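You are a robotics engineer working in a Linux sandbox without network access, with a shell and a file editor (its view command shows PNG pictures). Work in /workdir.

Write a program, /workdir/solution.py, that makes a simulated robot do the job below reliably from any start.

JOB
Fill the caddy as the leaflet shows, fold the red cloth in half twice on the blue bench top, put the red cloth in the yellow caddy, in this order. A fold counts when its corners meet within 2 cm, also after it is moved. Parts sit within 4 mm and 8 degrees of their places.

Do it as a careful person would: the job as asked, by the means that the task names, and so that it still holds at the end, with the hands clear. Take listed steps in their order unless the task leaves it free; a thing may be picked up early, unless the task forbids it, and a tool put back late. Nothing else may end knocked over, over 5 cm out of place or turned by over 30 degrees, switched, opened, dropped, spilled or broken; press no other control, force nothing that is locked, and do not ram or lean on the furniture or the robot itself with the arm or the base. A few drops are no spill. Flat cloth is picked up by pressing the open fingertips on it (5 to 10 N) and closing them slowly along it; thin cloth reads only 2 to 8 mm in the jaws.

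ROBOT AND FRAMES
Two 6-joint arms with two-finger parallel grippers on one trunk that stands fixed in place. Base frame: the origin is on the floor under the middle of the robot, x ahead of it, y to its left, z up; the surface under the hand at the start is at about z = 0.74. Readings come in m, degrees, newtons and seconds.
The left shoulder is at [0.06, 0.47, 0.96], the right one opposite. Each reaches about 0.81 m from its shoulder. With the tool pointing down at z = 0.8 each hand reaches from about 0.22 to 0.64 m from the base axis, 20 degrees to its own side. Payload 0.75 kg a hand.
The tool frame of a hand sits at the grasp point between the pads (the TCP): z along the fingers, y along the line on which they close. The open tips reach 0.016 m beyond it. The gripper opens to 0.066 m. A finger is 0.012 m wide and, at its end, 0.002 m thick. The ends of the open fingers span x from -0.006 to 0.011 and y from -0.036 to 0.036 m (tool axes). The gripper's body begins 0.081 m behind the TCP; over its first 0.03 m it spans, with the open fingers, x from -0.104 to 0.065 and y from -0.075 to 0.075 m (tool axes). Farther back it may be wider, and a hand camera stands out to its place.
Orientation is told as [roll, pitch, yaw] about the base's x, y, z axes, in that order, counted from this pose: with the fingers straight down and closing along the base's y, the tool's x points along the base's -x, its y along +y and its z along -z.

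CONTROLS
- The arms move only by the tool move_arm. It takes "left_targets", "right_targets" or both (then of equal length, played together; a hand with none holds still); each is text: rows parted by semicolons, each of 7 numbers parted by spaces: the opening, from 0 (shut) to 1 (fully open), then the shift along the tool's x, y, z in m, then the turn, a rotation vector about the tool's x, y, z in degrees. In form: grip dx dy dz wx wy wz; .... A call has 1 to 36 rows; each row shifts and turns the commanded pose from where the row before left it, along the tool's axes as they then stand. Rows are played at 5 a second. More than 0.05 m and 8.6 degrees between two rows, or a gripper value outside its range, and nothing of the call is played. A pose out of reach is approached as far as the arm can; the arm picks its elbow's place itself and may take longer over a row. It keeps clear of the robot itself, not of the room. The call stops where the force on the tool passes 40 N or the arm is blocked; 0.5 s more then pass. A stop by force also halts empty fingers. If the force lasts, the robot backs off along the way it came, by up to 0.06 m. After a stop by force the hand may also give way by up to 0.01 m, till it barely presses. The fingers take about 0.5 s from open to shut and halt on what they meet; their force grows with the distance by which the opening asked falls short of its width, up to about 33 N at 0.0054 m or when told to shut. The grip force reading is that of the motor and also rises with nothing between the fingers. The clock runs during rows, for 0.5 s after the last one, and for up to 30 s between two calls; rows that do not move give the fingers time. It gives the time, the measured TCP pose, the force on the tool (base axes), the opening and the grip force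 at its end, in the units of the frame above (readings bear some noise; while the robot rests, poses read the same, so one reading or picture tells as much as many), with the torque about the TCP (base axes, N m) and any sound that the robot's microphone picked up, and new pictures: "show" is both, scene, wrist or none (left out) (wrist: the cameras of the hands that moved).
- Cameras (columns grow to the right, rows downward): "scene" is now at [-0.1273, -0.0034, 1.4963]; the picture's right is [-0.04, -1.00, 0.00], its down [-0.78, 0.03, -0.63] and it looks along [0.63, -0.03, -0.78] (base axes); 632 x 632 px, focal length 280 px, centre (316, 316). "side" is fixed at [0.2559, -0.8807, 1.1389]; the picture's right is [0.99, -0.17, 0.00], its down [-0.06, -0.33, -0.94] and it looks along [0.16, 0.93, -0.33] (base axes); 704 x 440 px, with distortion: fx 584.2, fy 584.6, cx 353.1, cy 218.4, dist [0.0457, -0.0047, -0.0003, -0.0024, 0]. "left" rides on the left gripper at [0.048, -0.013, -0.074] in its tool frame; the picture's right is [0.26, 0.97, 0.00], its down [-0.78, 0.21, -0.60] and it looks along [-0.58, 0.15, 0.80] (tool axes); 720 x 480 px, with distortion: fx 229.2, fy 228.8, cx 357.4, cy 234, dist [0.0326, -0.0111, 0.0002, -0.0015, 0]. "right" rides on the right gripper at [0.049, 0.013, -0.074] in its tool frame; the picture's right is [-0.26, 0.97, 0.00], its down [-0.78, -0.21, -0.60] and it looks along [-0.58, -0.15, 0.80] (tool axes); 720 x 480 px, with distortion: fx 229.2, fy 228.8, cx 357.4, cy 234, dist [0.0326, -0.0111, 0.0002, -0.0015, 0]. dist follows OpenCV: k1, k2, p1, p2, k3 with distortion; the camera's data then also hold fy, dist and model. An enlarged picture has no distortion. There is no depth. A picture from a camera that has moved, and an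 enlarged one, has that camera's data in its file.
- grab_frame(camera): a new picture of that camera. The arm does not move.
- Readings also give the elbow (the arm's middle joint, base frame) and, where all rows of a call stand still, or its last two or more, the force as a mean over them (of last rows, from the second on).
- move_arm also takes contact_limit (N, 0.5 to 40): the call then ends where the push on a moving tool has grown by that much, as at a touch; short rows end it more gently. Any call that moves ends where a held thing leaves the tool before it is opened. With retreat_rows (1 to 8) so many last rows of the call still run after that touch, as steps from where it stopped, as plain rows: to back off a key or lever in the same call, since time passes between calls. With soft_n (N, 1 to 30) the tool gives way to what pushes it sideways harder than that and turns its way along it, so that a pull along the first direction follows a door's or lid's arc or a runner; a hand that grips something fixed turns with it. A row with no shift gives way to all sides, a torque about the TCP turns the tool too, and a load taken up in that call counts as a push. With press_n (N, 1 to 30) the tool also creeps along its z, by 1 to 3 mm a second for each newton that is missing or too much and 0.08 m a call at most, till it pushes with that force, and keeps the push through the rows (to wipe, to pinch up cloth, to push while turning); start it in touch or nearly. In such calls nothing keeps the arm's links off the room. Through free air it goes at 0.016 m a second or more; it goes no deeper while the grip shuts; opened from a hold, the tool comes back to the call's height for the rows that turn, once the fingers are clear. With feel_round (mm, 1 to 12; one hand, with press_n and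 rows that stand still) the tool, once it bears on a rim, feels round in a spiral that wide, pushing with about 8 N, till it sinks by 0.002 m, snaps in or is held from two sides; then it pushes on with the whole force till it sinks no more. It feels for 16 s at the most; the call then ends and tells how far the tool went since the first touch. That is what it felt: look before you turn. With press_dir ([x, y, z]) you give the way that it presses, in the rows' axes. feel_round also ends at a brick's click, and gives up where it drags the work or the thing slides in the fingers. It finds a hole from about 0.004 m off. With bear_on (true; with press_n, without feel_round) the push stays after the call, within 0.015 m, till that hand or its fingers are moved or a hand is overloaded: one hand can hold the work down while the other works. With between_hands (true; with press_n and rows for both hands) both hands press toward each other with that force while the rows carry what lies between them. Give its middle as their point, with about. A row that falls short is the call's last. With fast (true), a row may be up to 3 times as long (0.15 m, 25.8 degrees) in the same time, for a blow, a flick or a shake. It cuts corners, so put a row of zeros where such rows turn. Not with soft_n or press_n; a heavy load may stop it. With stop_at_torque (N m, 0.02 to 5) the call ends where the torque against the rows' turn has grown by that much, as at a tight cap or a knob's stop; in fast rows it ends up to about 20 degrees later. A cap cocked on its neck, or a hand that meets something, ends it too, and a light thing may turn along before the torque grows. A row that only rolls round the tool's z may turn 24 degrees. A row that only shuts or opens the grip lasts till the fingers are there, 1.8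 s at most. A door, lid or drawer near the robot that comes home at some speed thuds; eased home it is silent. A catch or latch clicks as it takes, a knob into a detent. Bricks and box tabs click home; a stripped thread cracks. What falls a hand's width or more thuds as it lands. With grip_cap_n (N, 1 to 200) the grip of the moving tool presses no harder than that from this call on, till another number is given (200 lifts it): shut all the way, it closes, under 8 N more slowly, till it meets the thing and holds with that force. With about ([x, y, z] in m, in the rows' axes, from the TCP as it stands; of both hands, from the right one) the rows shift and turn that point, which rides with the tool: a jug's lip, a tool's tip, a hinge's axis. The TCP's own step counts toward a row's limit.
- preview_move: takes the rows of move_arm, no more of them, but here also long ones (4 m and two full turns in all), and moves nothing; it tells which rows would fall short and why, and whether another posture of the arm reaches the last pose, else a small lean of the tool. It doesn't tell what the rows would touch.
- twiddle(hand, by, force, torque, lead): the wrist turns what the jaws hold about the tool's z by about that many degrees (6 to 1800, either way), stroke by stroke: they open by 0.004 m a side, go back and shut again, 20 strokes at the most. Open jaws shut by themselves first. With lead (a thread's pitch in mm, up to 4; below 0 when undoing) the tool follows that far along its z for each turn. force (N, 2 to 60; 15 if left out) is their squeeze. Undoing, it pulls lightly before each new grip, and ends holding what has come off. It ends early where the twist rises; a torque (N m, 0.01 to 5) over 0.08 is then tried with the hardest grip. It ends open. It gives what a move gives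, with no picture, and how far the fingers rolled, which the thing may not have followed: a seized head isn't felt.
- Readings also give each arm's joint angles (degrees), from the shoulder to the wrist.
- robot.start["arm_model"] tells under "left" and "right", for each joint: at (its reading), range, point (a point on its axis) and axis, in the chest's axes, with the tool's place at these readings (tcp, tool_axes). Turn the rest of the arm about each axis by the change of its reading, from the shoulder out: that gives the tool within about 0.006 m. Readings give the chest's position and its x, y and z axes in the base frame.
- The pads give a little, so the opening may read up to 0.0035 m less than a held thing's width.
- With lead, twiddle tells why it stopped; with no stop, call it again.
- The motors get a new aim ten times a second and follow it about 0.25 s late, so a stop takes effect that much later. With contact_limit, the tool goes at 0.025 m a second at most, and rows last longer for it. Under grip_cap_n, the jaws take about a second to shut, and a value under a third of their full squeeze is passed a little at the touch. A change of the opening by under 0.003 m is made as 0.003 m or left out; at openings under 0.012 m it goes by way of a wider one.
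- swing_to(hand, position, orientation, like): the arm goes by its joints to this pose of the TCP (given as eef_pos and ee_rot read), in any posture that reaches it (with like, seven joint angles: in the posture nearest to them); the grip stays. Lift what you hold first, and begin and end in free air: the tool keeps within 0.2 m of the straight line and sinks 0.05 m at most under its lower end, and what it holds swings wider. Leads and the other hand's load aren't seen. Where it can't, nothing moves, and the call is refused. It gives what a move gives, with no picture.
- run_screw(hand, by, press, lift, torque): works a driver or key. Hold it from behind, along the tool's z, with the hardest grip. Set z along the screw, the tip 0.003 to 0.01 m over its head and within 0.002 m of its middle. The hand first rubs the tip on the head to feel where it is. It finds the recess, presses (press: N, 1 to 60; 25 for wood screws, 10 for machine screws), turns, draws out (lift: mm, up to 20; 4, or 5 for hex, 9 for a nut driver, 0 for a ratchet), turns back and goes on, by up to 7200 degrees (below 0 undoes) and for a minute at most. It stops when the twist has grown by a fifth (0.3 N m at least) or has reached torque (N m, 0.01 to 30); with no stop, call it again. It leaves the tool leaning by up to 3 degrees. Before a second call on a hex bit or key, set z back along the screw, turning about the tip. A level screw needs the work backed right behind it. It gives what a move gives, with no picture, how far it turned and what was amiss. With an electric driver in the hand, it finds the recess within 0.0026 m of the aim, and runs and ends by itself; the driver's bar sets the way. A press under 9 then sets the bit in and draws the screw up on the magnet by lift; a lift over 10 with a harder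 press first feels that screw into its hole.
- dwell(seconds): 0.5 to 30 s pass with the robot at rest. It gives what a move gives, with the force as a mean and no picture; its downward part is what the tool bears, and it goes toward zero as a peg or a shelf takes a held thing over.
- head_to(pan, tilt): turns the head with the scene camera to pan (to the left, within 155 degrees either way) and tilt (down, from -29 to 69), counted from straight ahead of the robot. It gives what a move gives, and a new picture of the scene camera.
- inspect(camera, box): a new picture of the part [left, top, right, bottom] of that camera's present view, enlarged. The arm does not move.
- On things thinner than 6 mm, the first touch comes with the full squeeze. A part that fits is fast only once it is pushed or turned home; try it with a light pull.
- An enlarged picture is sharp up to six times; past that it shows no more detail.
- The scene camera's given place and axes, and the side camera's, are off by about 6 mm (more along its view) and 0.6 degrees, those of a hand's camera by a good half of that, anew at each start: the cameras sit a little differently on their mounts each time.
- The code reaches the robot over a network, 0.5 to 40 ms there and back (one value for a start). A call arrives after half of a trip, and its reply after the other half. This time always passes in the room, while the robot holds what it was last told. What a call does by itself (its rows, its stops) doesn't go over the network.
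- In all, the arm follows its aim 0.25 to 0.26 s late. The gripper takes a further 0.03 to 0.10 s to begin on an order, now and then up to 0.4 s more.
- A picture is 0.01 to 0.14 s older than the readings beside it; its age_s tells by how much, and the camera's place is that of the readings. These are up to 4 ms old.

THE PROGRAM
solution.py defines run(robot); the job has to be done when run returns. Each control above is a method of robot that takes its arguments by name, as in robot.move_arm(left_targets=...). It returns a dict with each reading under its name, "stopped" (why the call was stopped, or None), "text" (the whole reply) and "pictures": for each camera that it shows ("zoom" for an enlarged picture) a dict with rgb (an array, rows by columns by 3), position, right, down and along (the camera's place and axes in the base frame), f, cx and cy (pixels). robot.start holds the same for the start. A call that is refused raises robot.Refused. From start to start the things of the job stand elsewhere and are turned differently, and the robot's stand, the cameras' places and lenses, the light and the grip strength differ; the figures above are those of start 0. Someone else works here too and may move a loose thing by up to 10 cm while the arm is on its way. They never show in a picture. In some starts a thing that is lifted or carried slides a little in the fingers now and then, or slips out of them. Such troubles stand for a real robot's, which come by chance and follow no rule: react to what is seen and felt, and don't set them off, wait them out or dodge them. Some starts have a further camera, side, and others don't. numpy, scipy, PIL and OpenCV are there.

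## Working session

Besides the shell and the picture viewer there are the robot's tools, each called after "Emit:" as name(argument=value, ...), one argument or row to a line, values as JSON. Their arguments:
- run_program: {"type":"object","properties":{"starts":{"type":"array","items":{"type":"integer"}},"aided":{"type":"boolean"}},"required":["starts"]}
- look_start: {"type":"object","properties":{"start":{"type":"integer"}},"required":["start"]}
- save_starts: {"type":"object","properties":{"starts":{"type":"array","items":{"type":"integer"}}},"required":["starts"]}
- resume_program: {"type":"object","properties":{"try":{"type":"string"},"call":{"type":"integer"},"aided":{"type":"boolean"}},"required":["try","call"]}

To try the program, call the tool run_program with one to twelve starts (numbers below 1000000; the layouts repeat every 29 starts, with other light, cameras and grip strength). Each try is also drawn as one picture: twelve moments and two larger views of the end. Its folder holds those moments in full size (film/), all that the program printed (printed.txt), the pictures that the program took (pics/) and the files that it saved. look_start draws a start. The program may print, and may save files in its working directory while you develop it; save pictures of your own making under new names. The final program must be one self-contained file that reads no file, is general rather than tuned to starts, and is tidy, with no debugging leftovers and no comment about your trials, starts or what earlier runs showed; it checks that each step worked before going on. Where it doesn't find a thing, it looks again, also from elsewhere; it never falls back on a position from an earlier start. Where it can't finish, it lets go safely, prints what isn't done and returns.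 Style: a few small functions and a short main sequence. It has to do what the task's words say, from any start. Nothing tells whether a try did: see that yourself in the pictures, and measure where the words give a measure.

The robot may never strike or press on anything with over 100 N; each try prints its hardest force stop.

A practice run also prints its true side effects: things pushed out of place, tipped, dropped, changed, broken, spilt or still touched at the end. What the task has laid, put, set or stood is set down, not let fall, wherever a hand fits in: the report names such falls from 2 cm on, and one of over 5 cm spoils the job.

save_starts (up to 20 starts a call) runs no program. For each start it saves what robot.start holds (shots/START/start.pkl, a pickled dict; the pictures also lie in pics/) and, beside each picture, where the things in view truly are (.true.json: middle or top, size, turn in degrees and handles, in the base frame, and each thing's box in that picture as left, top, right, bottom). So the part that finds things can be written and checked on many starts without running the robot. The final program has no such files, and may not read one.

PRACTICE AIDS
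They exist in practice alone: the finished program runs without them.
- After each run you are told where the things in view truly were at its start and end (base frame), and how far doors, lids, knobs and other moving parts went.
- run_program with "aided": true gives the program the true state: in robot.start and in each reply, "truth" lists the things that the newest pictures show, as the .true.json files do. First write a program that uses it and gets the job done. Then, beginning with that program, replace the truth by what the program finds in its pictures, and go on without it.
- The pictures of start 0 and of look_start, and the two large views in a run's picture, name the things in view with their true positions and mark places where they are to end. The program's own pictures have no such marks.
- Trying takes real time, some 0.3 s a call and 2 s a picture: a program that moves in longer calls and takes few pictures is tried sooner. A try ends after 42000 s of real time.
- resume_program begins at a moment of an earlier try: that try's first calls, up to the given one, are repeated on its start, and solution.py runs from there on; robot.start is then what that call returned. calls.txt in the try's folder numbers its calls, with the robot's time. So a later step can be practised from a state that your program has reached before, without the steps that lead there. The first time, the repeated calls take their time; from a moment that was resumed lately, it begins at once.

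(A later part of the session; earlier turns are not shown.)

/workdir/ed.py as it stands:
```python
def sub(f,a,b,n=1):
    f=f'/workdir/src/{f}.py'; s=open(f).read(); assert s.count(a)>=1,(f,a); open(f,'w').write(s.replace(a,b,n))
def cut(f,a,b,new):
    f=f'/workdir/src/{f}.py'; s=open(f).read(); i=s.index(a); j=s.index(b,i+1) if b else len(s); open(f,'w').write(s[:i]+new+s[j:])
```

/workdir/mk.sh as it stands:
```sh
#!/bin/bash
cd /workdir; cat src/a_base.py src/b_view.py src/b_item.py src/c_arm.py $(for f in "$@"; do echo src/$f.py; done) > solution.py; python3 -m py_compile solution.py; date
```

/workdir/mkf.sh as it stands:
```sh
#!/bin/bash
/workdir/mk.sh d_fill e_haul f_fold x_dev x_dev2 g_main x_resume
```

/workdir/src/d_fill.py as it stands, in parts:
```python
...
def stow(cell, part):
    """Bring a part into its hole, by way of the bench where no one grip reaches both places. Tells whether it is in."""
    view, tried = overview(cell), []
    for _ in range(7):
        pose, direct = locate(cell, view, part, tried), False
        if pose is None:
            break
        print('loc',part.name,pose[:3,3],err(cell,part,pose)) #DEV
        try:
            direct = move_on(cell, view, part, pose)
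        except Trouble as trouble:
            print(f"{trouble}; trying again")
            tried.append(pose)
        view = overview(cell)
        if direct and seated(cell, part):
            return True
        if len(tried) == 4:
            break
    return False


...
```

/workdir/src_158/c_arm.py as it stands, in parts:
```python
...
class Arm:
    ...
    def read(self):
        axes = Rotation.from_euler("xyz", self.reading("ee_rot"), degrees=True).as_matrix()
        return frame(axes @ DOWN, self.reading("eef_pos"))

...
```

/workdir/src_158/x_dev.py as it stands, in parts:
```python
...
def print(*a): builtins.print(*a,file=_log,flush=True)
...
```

Emit:
run_program(
  starts=[348,349,350,354,356,357,358,361,336,339,341,345],
  aided=true,
)

```text
start 348: the program ran to its end; ended at 1065 s after 913 calls; force stops 2, the hardest at 52 N; side effects: none; picture: runs/163_start348/film.png
truly, at the start (base frame, m): red capped bottle middle [0.466, -0.406, 0.782], turned 95.0 degrees; green capped bottle middle [0.276, -0.023, 0.782], turned 20.0 degrees; blue capped bottle middle [0.278, -0.134, 0.782], turned -75.0 degrees; purple capped bottle middle [0.255, -0.233, 0.782], turned -173.0 degrees; small spirit bottle middle [0.432, -0.023, 0.785], turned -126.0 degrees; thermometer case middle [0.602, 0.0, 0.807], turned -98.0 degrees; black labelling marker middle [0.609, 0.048, 0.807], turned -98.0 degrees; red cloth middle [0.384, 0.258, 0.741], its own corners [[0.206, 0.435, 0.741], [0.256, 0.056, 0.742], [0.553, 0.086, 0.741], [0.503, 0.464, 0.741]], 100% lying open; blue bench top top [0.56, 0.105, 0.74], turned -90.0 degrees; yellow caddy top [0.455, -0.172, 0.745], turned -90.0 degrees; yellow caddy middle [0.455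, -0.2, 0.757], turned -90.0 degrees; pen stand middle [0.606, 0.024, 0.755], turned -98.0 degrees
truly, at the end (base frame, m): red capped bottle middle [0.356, -0.3, 0.787], turned 115.0 degrees; green capped bottle middle [0.404, -0.3, 0.787], turned -8.0 degrees; blue capped bottle middle [0.45, -0.3, 0.787], turned -115.0 degrees; purple capped bottle middle [0.497, -0.3, 0.787], turned 157.0 degrees; small spirit bottle middle [0.534, -0.301, 0.789], turned 21.0 degrees; thermometer case middle [0.564, -0.283, 0.807], turned -47.0 degrees; black labelling marker middle [0.546, -0.399, 0.803], turned -179.0 degrees; red cloth middle [0.384, 0.258, 0.741], its own corners [[0.206, 0.435, 0.741], [0.256, 0.056, 0.742], [0.553, 0.086, 0.741], [0.503, 0.464, 0.741]], 100% lying open; blue bench top top [0.56, 0.105, 0.74], turned -90.0 degrees; yellow caddy top [0.455, -0.172, 0.745], turned -90.0 degrees; blue cool pack middle [0.31, -0.905, 0.748], turned -6.0 degrees

start 349: the program ran to its end; ended at 568 s after 498 calls; force stops 0; side effects: none; picture: runs/163_start349/film.png
truly, at the start (base frame, m): red capped bottle middle [0.308, -0.314, 0.782], turned -110.0 degrees; green capped bottle middle [0.263, -0.097, 0.782], turned -115.0 degrees; blue capped bottle middle [0.271, -0.213, 0.782], turned -103.0 degrees; purple capped bottle middle [0.295, -0.425, 0.782], turned 11.0 degrees; small spirit bottle middle [0.258, -0.034, 0.785], turned 154.0 degrees; thermometer case middle [0.597, 0.004, 0.807], turned -104.0 degrees; black labelling marker middle [0.609, 0.05, 0.807], turned -104.0 degrees; red cloth middle [0.398, 0.266, 0.741], its own corners [[0.214, 0.437, 0.741], [0.277, 0.059, 0.742], [0.573, 0.1, 0.741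], [0.51, 0.477, 0.741]], 100% lying open; blue bench top top [0.56, 0.105, 0.74], turned -90.0 degrees; yellow caddy top [0.537, -0.219, 0.745], turned -163.0 degrees; yellow caddy middle [0.51, -0.227, 0.757], turned -163.0 degrees; pen stand middle [0.603, 0.027, 0.755], turned -104.0 degrees
truly, at the end (base frame, m): red capped bottle middle [0.385, -0.163, 0.787], turned -100.0 degrees; green capped bottle middle [0.4, -0.208, 0.787], turned -136.0 degrees; blue capped bottle middle [0.414, -0.253, 0.787], turned -124.0 degrees; purple capped bottle middle [0.428, -0.299, 0.788], turned 34.0 degrees; small spirit bottle middle [0.438, -0.334, 0.789], turned 28.0 degrees; thermometer case middle [0.487, -0.253, 0.77], turned 124.0 degrees; black labelling marker middle [0.448, -0.015, 0.748], turned 170.0 degrees; red cloth middle [0.398, 0.266, 0.741], its own corners [[0.214, 0.437, 0.741], [0.277, 0.059, 0.742], [0.573, 0.1, 0.741], [0.51, 0.477, 0.741]], 100% lying open; blue bench top top [0.56, 0.105, 0.74], turned -90.0 degrees; yellow caddy top [0.537, -0.219, 0.745], turned -163.0 degrees; blue cool pack middle [0.31, -0.905, 0.748], turned -6.0 degrees

start 350: the program ran to its end; ended at 582 s after 519 calls; force stops 1, the hardest at 40 N; side effects: none; picture: runs/163_start350/film.png
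truly, at the start (base frame, m): red capped bottle middle [0.282, -0.304, 0.782], turned -56.0 degrees; green capped bottle middle [0.397, -0.052, 0.782], turned 5.0 degrees; blue capped bottle middle [0.316, -0.368, 0.782], turned 23.0 degrees; purple capped bottle middle [0.464, -0.014, 0.782], turned 4.0 degrees; small spirit bottle middle [0.246, -0.028, 0.785], turned -48.0 degrees; thermometer case middle [0.563, -0.085, 0.807], turned -83.0 degrees; black labelling marker middle [0.558, -0.037, 0.807], turned -83.0 degrees; red cloth middle [0.399, 0.239, 0.741], its own corners [[0.241, 0.434, 0.741], [0.25, 0.052, 0.742], [0.549, 0.05, 0.741], [0.539, 0.432, 0.741]], 100% lying open; blue bench top top [0.56, 0.105, 0.74], turned -90.0 degrees; yellow caddy top [0.516, -0.311, 0.745], turned 104.0 degrees; yellow caddy middle [0.509, -0.284, 0.757], turned 104.0 degrees; pen stand middle [0.561, -0.061, 0.755], turned -83.0 degrees
truly, at the end (base frame, m): red capped bottle middle [0.598, -0.161, 0.787], turned -68.0 degrees; green capped bottle middle [0.553, -0.17, 0.787], turned 29.0 degrees; blue capped bottle middle [0.506, -0.179, 0.787], turned 84.0 degrees; purple capped bottle middle [0.46, -0.189, 0.787], turned -6.0 degrees; small spirit bottle middle [0.281, 0.021, 0.753], turned -35.0 degrees; thermometer case middle [0.535, -0.113, 0.768], turned 62.0 degrees; black labelling marker middle [0.391, -0.187, 0.808], turned 53.0 degrees; red cloth middle [0.399, 0.239, 0.741], its own corners [[0.241, 0.434, 0.741], [0.25, 0.052, 0.742], [0.549, 0.05, 0.741], [0.539, 0.432, 0.741]], 100% lying open; blue bench top top [0.56, 0.105, 0.74], turned -90.0 degrees; yellow caddy top [0.528, -0.307, 0.745], turned 102.0 degrees; blue cool pack middle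 [0.31, -0.905, 0.748], turned -6.0 degrees

start 354: the program ran to its end; ended at 577 s after 541 calls; force stops 0; side effects: none; picture: runs/163_start354/film.png
truly, at the start (base frame, m): red capped bottle middle [0.347, -0.332, 0.782], turned 48.0 degrees; green capped bottle middle [0.399, -0.254, 0.782], turned -22.0 degrees; blue capped bottle middle [0.354, -0.482, 0.782], turned -89.0 degrees; purple capped bottle middle [0.318, -0.593, 0.782], turned -29.0 degrees; small spirit bottle middle [0.311, -0.209, 0.785], turned -120.0 degrees; thermometer case middle [0.661, -0.174, 0.807], turned -106.0 degrees; black labelling marker middle [0.674, -0.128, 0.807], turned -106.0 degrees; red cloth middle [0.455, 0.02, 0.741], its own corners [[0.285, 0.205, 0.741], [0.318, -0.176, 0.742], [0.616, -0.159, 0.741], [0.583, 0.221, 0.741]], 100% lying open; blue bench top top [0.61, -0.095, 0.74], turned -90.0 degrees; yellow caddy top [0.574, -0.518, 0.745], turned 119.0 degrees; yellow caddy middle [0.56, -0.494, 0.757], turned 119.0 degrees; pen stand middle [0.667, -0.151, 0.755], turned -106.0 degrees
truly, at the end (base frame, m): red capped bottle middle [0.598, -0.359, 0.787], turned 8.0 degrees; green capped bottle middle [0.557, -0.382, 0.787], turned -63.0 degrees; blue capped bottle middle [0.515, -0.405, 0.787], turned -94.0 degrees; purple capped bottle middle [0.474, -0.427, 0.787], turned 1.0 degrees; small spirit bottle middle [0.442, -0.445, 0.789], turned -136.0 degrees; thermometer case middle [0.574, -0.254, 0.748], turned -116.0 degrees; black labelling marker middle [0.408, -0.445, 0.808], turned -25.0 degrees; red cloth middle [0.455, 0.02, 0.741], its own corners [[0.285, 0.205, 0.741], [0.318, -0.176, 0.742],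 [0.616, -0.159, 0.741], [0.583, 0.221, 0.741]], 100% lying open; blue bench top top [0.61, -0.095, 0.74], turned -90.0 degrees; yellow caddy top [0.574, -0.519, 0.745], turned 119.0 degrees

start 356: the program ran to its end; ended at 736 s after 670 calls; force stops 0; side effects: none; picture: runs/163_start356/film.png
truly, at the start (base frame, m): red capped bottle middle [0.301, -0.214, 0.782], turned -134.0 degrees; green capped bottle middle [0.348, 0.022, 0.782], turned -23.0 degrees; blue capped bottle middle [0.331, -0.366, 0.782], turned 43.0 degrees; purple capped bottle middle [0.292, -0.295, 0.782], turned -166.0 degrees; small spirit bottle middle [0.321, -0.09, 0.785], turned 96.0 degrees; thermometer case middle [0.649, 0.074, 0.807], turned -92.0 degrees; black labelling marker middle [0.65, 0.122, 0.807], turned -92.0 degrees; red cloth middle [0.459, 0.298, 0.741], its own corners [[0.291, 0.485, 0.741], [0.32, 0.103, 0.742], [0.618, 0.117, 0.741], [0.589, 0.498, 0.741]], 100% lying open; blue bench top top [0.61, 0.155, 0.74], turned -90.0 degrees; yellow caddy top [0.575, -0.189, 0.745], turned -130.0 degrees; yellow caddy middle [0.557, -0.21, 0.757], turned -130.0 degrees
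truly, at the end (base frame, m): red capped bottle middle [0.416, -0.223, 0.787], turned -153.0 degrees; green capped bottle middle [0.453, -0.253, 0.787], turned -53.0 degrees; blue capped bottle middle [0.488, -0.284, 0.787], turned 44.0 degrees; purple capped bottle middle [0.525, -0.314, 0.787], turned 174.0 degrees; small spirit bottle middle [0.552, -0.338, 0.789], turned 141.0 degrees; thermometer case middle [0.587, -0.344, 0.807], turned 13.0 degrees; black labelling marker middle [0.564, -0.37, 0.807], turned -41.0 degrees; red cloth middle [0.459, 0.298, 0.741], its own corners [[0.291, 0.485, 0.741], [0.32, 0.103, 0.742], [0.618, 0.117, 0.741], [0.589, 0.498, 0.741]], 100% lying open; blue bench top top [0.61, 0.155, 0.74], turned -90.0 degrees; yellow caddy top [0.575, -0.189, 0.745], turned -130.0 degrees; blue cool pack middle [0.36, -0.855, 0.748], turned -6.0 degrees

start 357: the program ran to its end; ended at 626 s after 576 calls; force stops 0; side effects: none; picture: runs/163_start357/film.png
truly, at the start (base frame, m): red capped bottle middle [0.308, -0.341, 0.782], turned 22.0 degrees; green capped bottle middle [0.327, -0.114, 0.782], turned 60.0 degrees; blue capped bottle middle [0.295, -0.469, 0.782], turned -121.0 degrees; purple capped bottle middle [0.396, -0.117, 0.782], turned -16.0 degrees; small spirit bottle middle [0.231, -0.137, 0.785], turned 102.0 degrees; thermometer case middle [0.635, -0.163, 0.807], turned -106.0 degrees; black labelling marker middle [0.648, -0.116, 0.807], turned -106.0 degrees; red cloth middle [0.41, 0.104, 0.741], its own corners [[0.246, 0.295, 0.741], [0.266, -0.088, 0.742], [0.565, -0.081, 0.741], [0.545, 0.301, 0.741]], 100% lying open; blue bench top top [0.56, 0.005, 0.74], turned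 -90.0 degrees; yellow caddy top [0.524, -0.359, 0.745], turned 179.0 degrees; yellow caddy middle [0.496, -0.358, 0.757], turned 179.0 degrees
truly, at the end (base frame, m): red capped bottle middle [0.398, -0.258, 0.787], turned 21.0 degrees; green capped bottle middle [0.396, -0.303, 0.787], turned 40.0 degrees; blue capped bottle middle [0.397, -0.351, 0.787], turned -102.0 degrees; purple capped bottle middle [0.394, -0.398, 0.787], turned -55.0 degrees; small spirit bottle middle [0.394, -0.435, 0.789], turned 110.0 degrees; thermometer case middle [0.411, -0.465, 0.807], turned -150.0 degrees; black labelling marker middle [0.376, -0.465, 0.808], turned 13.0 degrees; red cloth middle [0.411, 0.094, 0.741], its own corners [[0.256, 0.291, 0.741], [0.261, -0.092, 0.742], [0.556, -0.098, 0.741], [0.554, 0.285, 0.741]], 100% lying open; blue bench top top [0.56, 0.005, 0.74], turned -90.0 degrees; yellow caddy top [0.524, -0.359, 0.745], turned 179.0 degrees

start 358: the program ran to its end; ended at 1151 s after 999 calls; force stops 2, the hardest at 51 N; side effects: none; picture: runs/163_start358/film.png
truly, at the start (base frame, m): red capped bottle middle [0.289, -0.432, 0.782], turned -123.0 degrees; green capped bottle middle [0.248, -0.049, 0.782], turned 91.0 degrees; blue capped bottle middle [0.25, -0.113, 0.782], turned 57.0 degrees; purple capped bottle middle [0.268, -0.302, 0.782], turned 114.0 degrees; small spirit bottle middle [0.303, -0.028, 0.785], turned 63.0 degrees; thermometer case middle [0.599, -0.004, 0.807], turned -94.0 degrees; black labelling marker middle [0.602, 0.044, 0.807], turned -94.0 degrees; red cloth middle [0.41, 0.204, 0.741], its own corners [[0.246, 0.395, 0.741], [0.266, 0.012, 0.742], [0.565, 0.019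, 0.741], [0.545, 0.401, 0.741]], 100% lying open; blue bench top top [0.56, 0.105, 0.74], turned -90.0 degrees; yellow caddy top [0.455, -0.172, 0.745], turned -90.0 degrees; yellow caddy middle [0.455, -0.2, 0.757], turned -90.0 degrees; pen stand middle [0.601, 0.02, 0.755], turned -94.0 degrees
truly, at the end (base frame, m): red capped bottle middle [0.366, -0.295, 0.787], turned -100.0 degrees; green capped bottle middle [0.413, -0.295, 0.787], turned 52.0 degrees; blue capped bottle middle [0.461, -0.295, 0.787], turned 18.0 degrees; purple capped bottle middle [0.507, -0.294, 0.787], turned 96.0 degrees; small spirit bottle middle [0.271, -0.172, 0.785], turned -92.0 degrees; thermometer case middle [0.575, -0.274, 0.807], turned 14.0 degrees; black labelling marker middle [0.291, -0.281, 0.748], turned 16.0 degrees; red cloth middle [0.41, 0.204, 0.741], its own corners [[0.246, 0.395, 0.741], [0.266, 0.012, 0.742], [0.565, 0.019, 0.741], [0.545, 0.401, 0.741]], 100% lying open; blue bench top top [0.56, 0.105, 0.74], turned -90.0 degrees; yellow caddy top [0.463, -0.166, 0.745], turned -89.0 degrees; blue cool pack middle [0.31, -0.905, 0.748], turned -6.0 degrees

start 361: the program ran to its end; ended at 932 s after 842 calls; force stops 3, the hardest at 46 N; side effects: none; picture: runs/163_start361/film.png
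truly, at the start (base frame, m): red capped bottle middle [0.283, -0.189, 0.782], turned -89.0 degrees; green capped bottle middle [0.312, -0.008, 0.782], turned -150.0 degrees; blue capped bottle middle [0.361, -0.354, 0.782], turned -113.0 degrees; purple capped bottle middle [0.32, -0.129, 0.782], turned 176.0 degrees; small spirit bottle middle [0.489, 0.019, 0.785], turned 104.0 degrees; thermometer case middle [0.65, 0.046, 0.807], turned -92.0 degrees; black labelling marker middle [0.651, 0.094, 0.807], turned -92.0 degrees; red cloth middle [0.447, 0.284, 0.741], its own corners [[0.285, 0.476, 0.741], [0.302, 0.094, 0.742], [0.6, 0.098, 0.741], [0.583, 0.479, 0.741]], 100% lying open; blue bench top top [0.61, 0.155, 0.74], turned -90.0 degrees; yellow caddy top [0.505, -0.122, 0.745], turned -90.0 degrees; yellow caddy middle [0.505, -0.15, 0.757], turned -90.0 degrees; pen stand middle [0.651, 0.07, 0.755], turned -92.0 degrees
truly, at the end (base frame, m): red capped bottle middle [0.407, -0.245, 0.787], turned -102.0 degrees; green capped bottle middle [0.456, -0.246, 0.787], turned 179.0 degrees; blue capped bottle middle [0.502, -0.247, 0.787], turned -103.0 degrees; purple capped bottle middle [0.549, -0.247, 0.787], turned 143.0 degrees; small spirit bottle middle [0.445, 0.049, 0.753], turned -107.0 degrees; thermometer case middle [0.617, -0.232, 0.807], turned 89.0 degrees; black labelling marker middle [0.428, -0.029, 0.77], turned -161.0 degrees; red cloth middle [0.447, 0.284, 0.741], its own corners [[0.285, 0.476, 0.741], [0.302, 0.094, 0.742], [0.6, 0.098, 0.741], [0.583, 0.479, 0.741]], 100% lying open; blue bench top top [0.61, 0.155, 0.74], turned -90.0 degrees; yellow caddy top [0.509, -0.119, 0.745], turned -91.0 degrees; blue cool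 pack middle [0.36, -0.855, 0.748], turned -6.0 degrees

start 336: the program ran to its end; ended at 690 s after 627 calls; force stops 0; side effects: none; picture: runs/163_start336/film.png
truly, at the start (base frame, m): red capped bottle middle [0.284, -0.278, 0.782], turned 172.0 degrees; green capped bottle middle [0.231, 0.011, 0.782], turned -156.0 degrees; blue capped bottle middle [0.329, -0.41, 0.782], turned 44.0 degrees; purple capped bottle middle [0.265, -0.171, 0.782], turned 130.0 degrees; small spirit bottle middle [0.48, -0.023, 0.785], turned 166.0 degrees; thermometer case middle [0.608, 0.017, 0.807], turned -90.0 degrees; black labelling marker middle [0.608, 0.065, 0.807], turned -90.0 degrees; red cloth middle [0.415, 0.232, 0.741], its own corners [[0.245, 0.417, 0.741], [0.277, 0.036, 0.742], [0.576, 0.052, 0.741], [0.544, 0.433, 0.741]], 100% lying open; blue bench top top [0.56, 0.105, 0.74], turned -90.0 degrees; yellow caddy top [0.455, -0.172, 0.745], turned -90.0 degrees; yellow caddy middle [0.455, -0.2, 0.757], turned -90.0 degrees; pen stand middle [0.608, 0.041, 0.755], turned -90.0 degrees
truly, at the end (base frame, m): red capped bottle middle [0.357, -0.301, 0.787], turned 162.0 degrees; green capped bottle middle [0.403, -0.301, 0.787], turned 164.0 degrees; blue capped bottle middle [0.449, -0.299, 0.787], turned 55.0 degrees; purple capped bottle middle [0.497, -0.3, 0.787], turned 90.0 degrees; small spirit bottle middle [0.533, -0.299, 0.789], turned 179.0 degrees; thermometer case middle [0.508, -0.042, 0.765], turned -71.0 degrees; black labelling marker middle [0.564, -0.318, 0.808], turned 111.0 degrees; red cloth middle [0.411, 0.23, 0.741], its own corners [[0.245, 0.418, 0.741], [0.272, 0.037, 0.742], [0.565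, 0.046, 0.741], [0.544, 0.428, 0.741]], 100% lying open; blue bench top top [0.56, 0.105, 0.74], turned -90.0 degrees; yellow caddy top [0.455, -0.172, 0.745], turned -90.0 degrees; blue cool pack middle [0.31, -0.905, 0.748], turned -6.0 degrees

start 339: the program ran to its end; ended at 760 s after 696 calls; force stops 0; side effects: none; picture: runs/163_start339/film.png
truly, at the start (base frame, m): red capped bottle middle [0.25, -0.37, 0.782], turned -162.0 degrees; green capped bottle middle [0.357, -0.086, 0.782], turned -113.0 degrees; blue capped bottle middle [0.317, -0.362, 0.782], turned -67.0 degrees; purple capped bottle middle [0.346, -0.226, 0.782], turned -123.0 degrees; small spirit bottle middle [0.342, -0.148, 0.785], turned -35.0 degrees; thermometer case middle [0.61, -0.069, 0.807], turned -84.0 degrees; black labelling marker middle [0.606, -0.021, 0.807], turned -84.0 degrees; red cloth middle [0.397, 0.171, 0.741], its own corners [[0.242, 0.369, 0.741], [0.245, -0.014, 0.742], [0.543, -0.021, 0.741], [0.541, 0.361, 0.741]], 100% lying open; blue bench top top [0.56, 0.055, 0.74], turned -90.0 degrees; yellow caddy top [0.567, -0.257, 0.745], turned 178.0 degrees; yellow caddy middle [0.539, -0.256, 0.757], turned 178.0 degrees
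truly, at the end (base frame, m): red capped bottle middle [0.442, -0.154, 0.787], turned -151.0 degrees; green capped bottle middle [0.441, -0.2, 0.787], turned -132.0 degrees; blue capped bottle middle [0.438, -0.247, 0.787], turned -56.0 degrees; purple capped bottle middle [0.437, -0.295, 0.787], turned -145.0 degrees; small spirit bottle middle [0.436, -0.332, 0.789], turned -4.0 degrees; thermometer case middle [0.452, -0.362, 0.807], turned 143.0 degrees; black labelling marker middle [0.568, -0.185, 0.753], turned -135.0 degrees; red cloth middle [0.397, 0.171, 0.741], its own corners [[0.242, 0.369, 0.741], [0.245, -0.014, 0.742], [0.543, -0.021, 0.741], [0.541, 0.361, 0.741]], 100% lying open; blue bench top top [0.56, 0.055, 0.74], turned -90.0 degrees; yellow caddy top [0.567, -0.257, 0.745], turned 178.0 degrees

start 341: the program ran to its end; ended at 816 s after 748 calls; force stops 0; side effects: none; picture: runs/163_start341/film.png
truly, at the start (base frame, m): red capped bottle middle [0.297, -0.306, 0.782], turned -107.0 degrees; green capped bottle middle [0.274, -0.135, 0.782], turned -90.0 degrees; blue capped bottle middle [0.319, -0.209, 0.782], turned -173.0 degrees; purple capped bottle middle [0.34, -0.522, 0.782], turned 178.0 degrees; small spirit bottle middle [0.29, -0.4, 0.785], turned 161.0 degrees; thermometer case middle [0.663, -0.127, 0.807], turned -81.0 degrees; black labelling marker middle [0.655, -0.08, 0.807], turned -81.0 degrees; red cloth middle [0.388, 0.114, 0.741], its own corners [[0.209, 0.29, 0.741], [0.261, -0.089, 0.742], [0.558, -0.057, 0.741], [0.506, 0.321, 0.741]], 100% lying open; blue bench top top [0.56, 0.005, 0.74], turned -90.0 degrees; yellow caddy top [0.554, -0.321, 0.745], turned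 172.0 degrees; yellow caddy middle [0.526, -0.317, 0.757], turned 172.0 degrees
truly, at the end (base frame, m): red capped bottle middle [0.441, -0.206, 0.787], turned -108.0 degrees; green capped bottle middle [0.434, -0.252, 0.787], turned -120.0 degrees; blue capped bottle middle [0.428, -0.298, 0.787], turned 167.0 degrees; purple capped bottle middle [0.421, -0.346, 0.787], turned -153.0 degrees; small spirit bottle middle [0.417, -0.382, 0.789], turned 3.0 degrees; thermometer case middle [0.43, -0.413, 0.807], turned 22.0 degrees; black labelling marker middle [0.394, -0.408, 0.807], turned 70.0 degrees; red cloth middle [0.388, 0.114, 0.741], its own corners [[0.209, 0.29, 0.741], [0.261, -0.089, 0.742], [0.558, -0.057, 0.741], [0.506, 0.321, 0.741]], 100% lying open; blue bench top top [0.56, 0.005, 0.74], turned -90.0 degrees; yellow caddy top [0.554, -0.321, 0.745], turned 172.0 degrees

start 345: the program ran to its end; ended at 610 s after 531 calls; force stops 0; side effects: none; picture: runs/163_start345/film.png
truly, at the start (base frame, m): red capped bottle middle [0.277, -0.309, 0.782], turned 68.0 degrees; green capped bottle middle [0.304, -0.063, 0.782], turned 6.0 degrees; blue capped bottle middle [0.363, -0.399, 0.782], turned 19.0 degrees; purple capped bottle middle [0.257, -0.128, 0.782], turned -161.0 degrees; small spirit bottle middle [0.481, -0.031, 0.785], turned 89.0 degrees; thermometer case middle [0.607, -0.024, 0.807], turned -87.0 degrees; black labelling marker middle [0.605, 0.024, 0.807], turned -87.0 degrees; red cloth middle [0.414, 0.266, 0.741], its own corners [[0.259, 0.464, 0.741], [0.261, 0.082, 0.742], [0.56, 0.074, 0.741], [0.558, 0.456, 0.741]], 100% lying open; blue bench top top [0.56, 0.105, 0.74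], turned -90.0 degrees; yellow caddy top [0.445, -0.22, 0.745], turned 0.0 degrees; yellow caddy middle [0.473, -0.22, 0.757], turned 0.0 degrees; pen stand middle [0.606, 0.0, 0.755], turned -87.0 degrees; leaflet middle [0.75, 0.1, 0.873], turned -89.0 degrees
truly, at the end (base frame, m): red capped bottle middle [0.573, -0.319, 0.787], turned 47.0 degrees; green capped bottle middle [0.573, -0.273, 0.787], turned -34.0 degrees; blue capped bottle middle [0.574, -0.226, 0.787], turned 39.0 degrees; purple capped bottle middle [0.573, -0.179, 0.787], turned 169.0 degrees; small spirit bottle middle [0.574, -0.142, 0.789], turned 22.0 degrees; thermometer case middle [0.607, -0.024, 0.807], turned -87.0 degrees; black labelling marker middle [0.592, -0.111, 0.808], turned -21.0 degrees; red cloth middle [0.414, 0.266, 0.741], its own corners [[0.259, 0.464, 0.741], [0.261, 0.082, 0.742], [0.56, 0.074, 0.741], [0.558, 0.456, 0.741]], 100% lying open; blue bench top top [0.56, 0.105, 0.74], turned -90.0 degrees; yellow caddy top [0.445, -0.22, 0.745], turned 0.0 degrees; blue cool pack middle [0.31, -0.905, 0.748], turned -6.0 degrees
```

```bash
cd /workdir; cat > t130.py <<'E'
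import glob,re,sys
for d in sorted(glob.glob(f'runs/{sys.argv[1]}_*')):
    o=None
    for l in open(d+'/log.txt').read().split('\n'):
        if l.startswith('TOPPLED'): o=[d[-3:],l[8:10],l[l.index('['):].replace(' ','')]
        if o is None:
            if l.startswith('FAILED'): print(d[-3:],l[:80])
            continue
        if l.startswith('plan '):
            t=float(re.findall(r'\[(.*?)\]',l)[1].split()[0]); o.append(l.split()[1][0]+str(int(t))+('L' if 'LYING' in l else ''))
        if l.startswith('loc '):
            e=eval(re.search(r'array\((\[.*?\])',l)[1]); m=max(map(abs,e))
            if m>9: o.append(f'(e{m:.0f})')
        if l.startswith('stood'): o.append('s'+l.split()[-1][:-1])
        if l.startswith('left '): o.append('i')
        if 'trying again' in l: o.append('<'+re.sub(r'stopped in row \d+ .*?: the |the |thermometer|marker|spirit','',l.split(';')[0])[:18]+'>')
        if l.startswith(('DONE','FAILED')): print(l.split()[0],*o); o=None
E
python3 t130.py 163
```

```text
DONE 336 sp [0.32,-0.005,0.753]90 r70L s1 r0 i
FAILED 336 th [0.508,-0.042,0.765]106 (e16) <no arm can pick up> (e82) r70L < is no longer ther> (e16) <no arm can pick up> (e16) <no arm can pick up>
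DONE 336 ma [0.338,0.05,0.748]90 l60L s1 r0 i
DONE 339 sp [0.314,-0.196,0.753]90 r90L s90 r60L s1 r0 i
DONE 339 th [0.55,-0.263,0.753]89 r90L s90 r70L <held thing left to> r70L s3 r0 <held thing left to> r0 i
FAILED 339 ma [0.568,-0.185,0.753]89 <no arm can pick up> <no arm can pick up> (e13) <no arm can pick up> (e13) <no arm can pick up>
DONE 341 sp [0.285,-0.353,0.753]90 r60L s1 r0 i
DONE 341 th [0.54,-0.358,0.753]89 r90L s89 r60L s2 r0 i
DONE 341 ma [0.529,-0.355,0.753]89 r90L s89 r90L s91 r90L s89 r60L s2 r0 i
DONE 345 sp [0.43,-0.053,0.753]90 r90L s90 r70L s2 r10 i i
345 FAILED stopped in row 6 (right hand): the held thing left the tool; the commande
DONE 345 ma [0.365,0.013,0.748]89 l60L s0 r20 i
DONE 348 sp [0.329,0.084,0.754]90 l90L s90 l70L s2 r25 i
DONE 348 th [0.527,-0.176,0.753]89 r90L s89 r60L s1 r30 i
FAILED 348 ma [0.361,-0.086,0.766]76 (e18) r90L <force on tool pass> (e18) r90L <force on tool pass> (e17) r60L s179 (e59) r0 < is no longer ther> r90L s89 r60L s179 r0 i i i i s174 < doesn't go into i>
DONE 349 sp [0.291,0.0,0.753]90 l60L s0 r0 i
FAILED 349 th [0.487,-0.253,0.77]73
FAILED 349 ma [0.44,-0.014,0.748]89 <no arm can pick up> <no arm can pick up> r90L <fingers missed > <no arm can pick up>
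350 FAILED stopped in row 5 (right hand): the held thing left the tool; the commande
FAILED 350 th [0.524,-0.115,0.768]69 (e107) r90L <force on tool pass>
DONE 350 ma [0.472,0.017,0.748]89 (e194) r0 <fingers missed > r70L s1 r15 i i i
DONE 354 sp [0.306,-0.266,0.753]90 r70L s2 r0 i
FAILED 354 th [0.574,-0.254,0.748]89
DONE 354 ma [0.531,-0.594,0.753]89 r90L s89 r60L s1 r0 i
DONE 356 sp [0.358,-0.124,0.753]90 r90L s90 r70L s1 r0 i
DONE 356 th [0.459,-0.027,0.748]89 r110L s89 r70L s2 r0 i
DONE 356 ma [0.377,-0.048,0.748]89 r90L s89 r70L s2 r0 i
DONE 357 sp [0.27,-0.127,0.753]90 r60L s0 r0 i
DONE 357 th [0.54,-0.114,0.748]89 r60L s2 r0 i
DONE 357 ma [0.522,-0.166,0.748]89 r90L s89 r70L s1 r0 i
FAILED 358 sp [0.28,-0.078,0.753]90 (e32) r0 <fingers missed > r90L s90 r60L <force on tool pass> r60L s27 r90L <held thing left to> r90L s90 l60L s2
DONE 358 th [0.467,-0.182,0.753]89 r90L s89 r60L s1 r0 <held thing left to> r0 i
FAILED 358 ma [0.38,-0.055,0.769]110 (e20) l60L s12 r90L s89 (e55) r0 < is no longer ther> (e118) r0 <fingers missed > (e119) r0 <fingers missed > r60L <force on tool pass>
FAILED 361 sp [0.442,0.039,0.753]90 <no arm can pick up> <no arm can pick up> <no arm can pick up> <no arm can pick up>
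DONE 361 th [0.458,-0.058,0.765]77 (e16) r90L s91 r60L <force on tool pass> r60L <force on tool pass> r60L s1 r15 i
FAILED 361 ma [0.424,-0.032,0.771]72 (e22) r90L <force on tool pass> (e21) r60L < is no longer ther> (e21) r90L < is no longer ther> (e21) r60L < is no longer ther>
```

```bash
cd /workdir && python3 - <<'E'
from ed import *
sub('d_fill',"    for _ in range(7):\n        pose, direct","    for _ in range(10):\n        pose, direct")
E
./mkf.sh
```

```text
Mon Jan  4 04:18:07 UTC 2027
```

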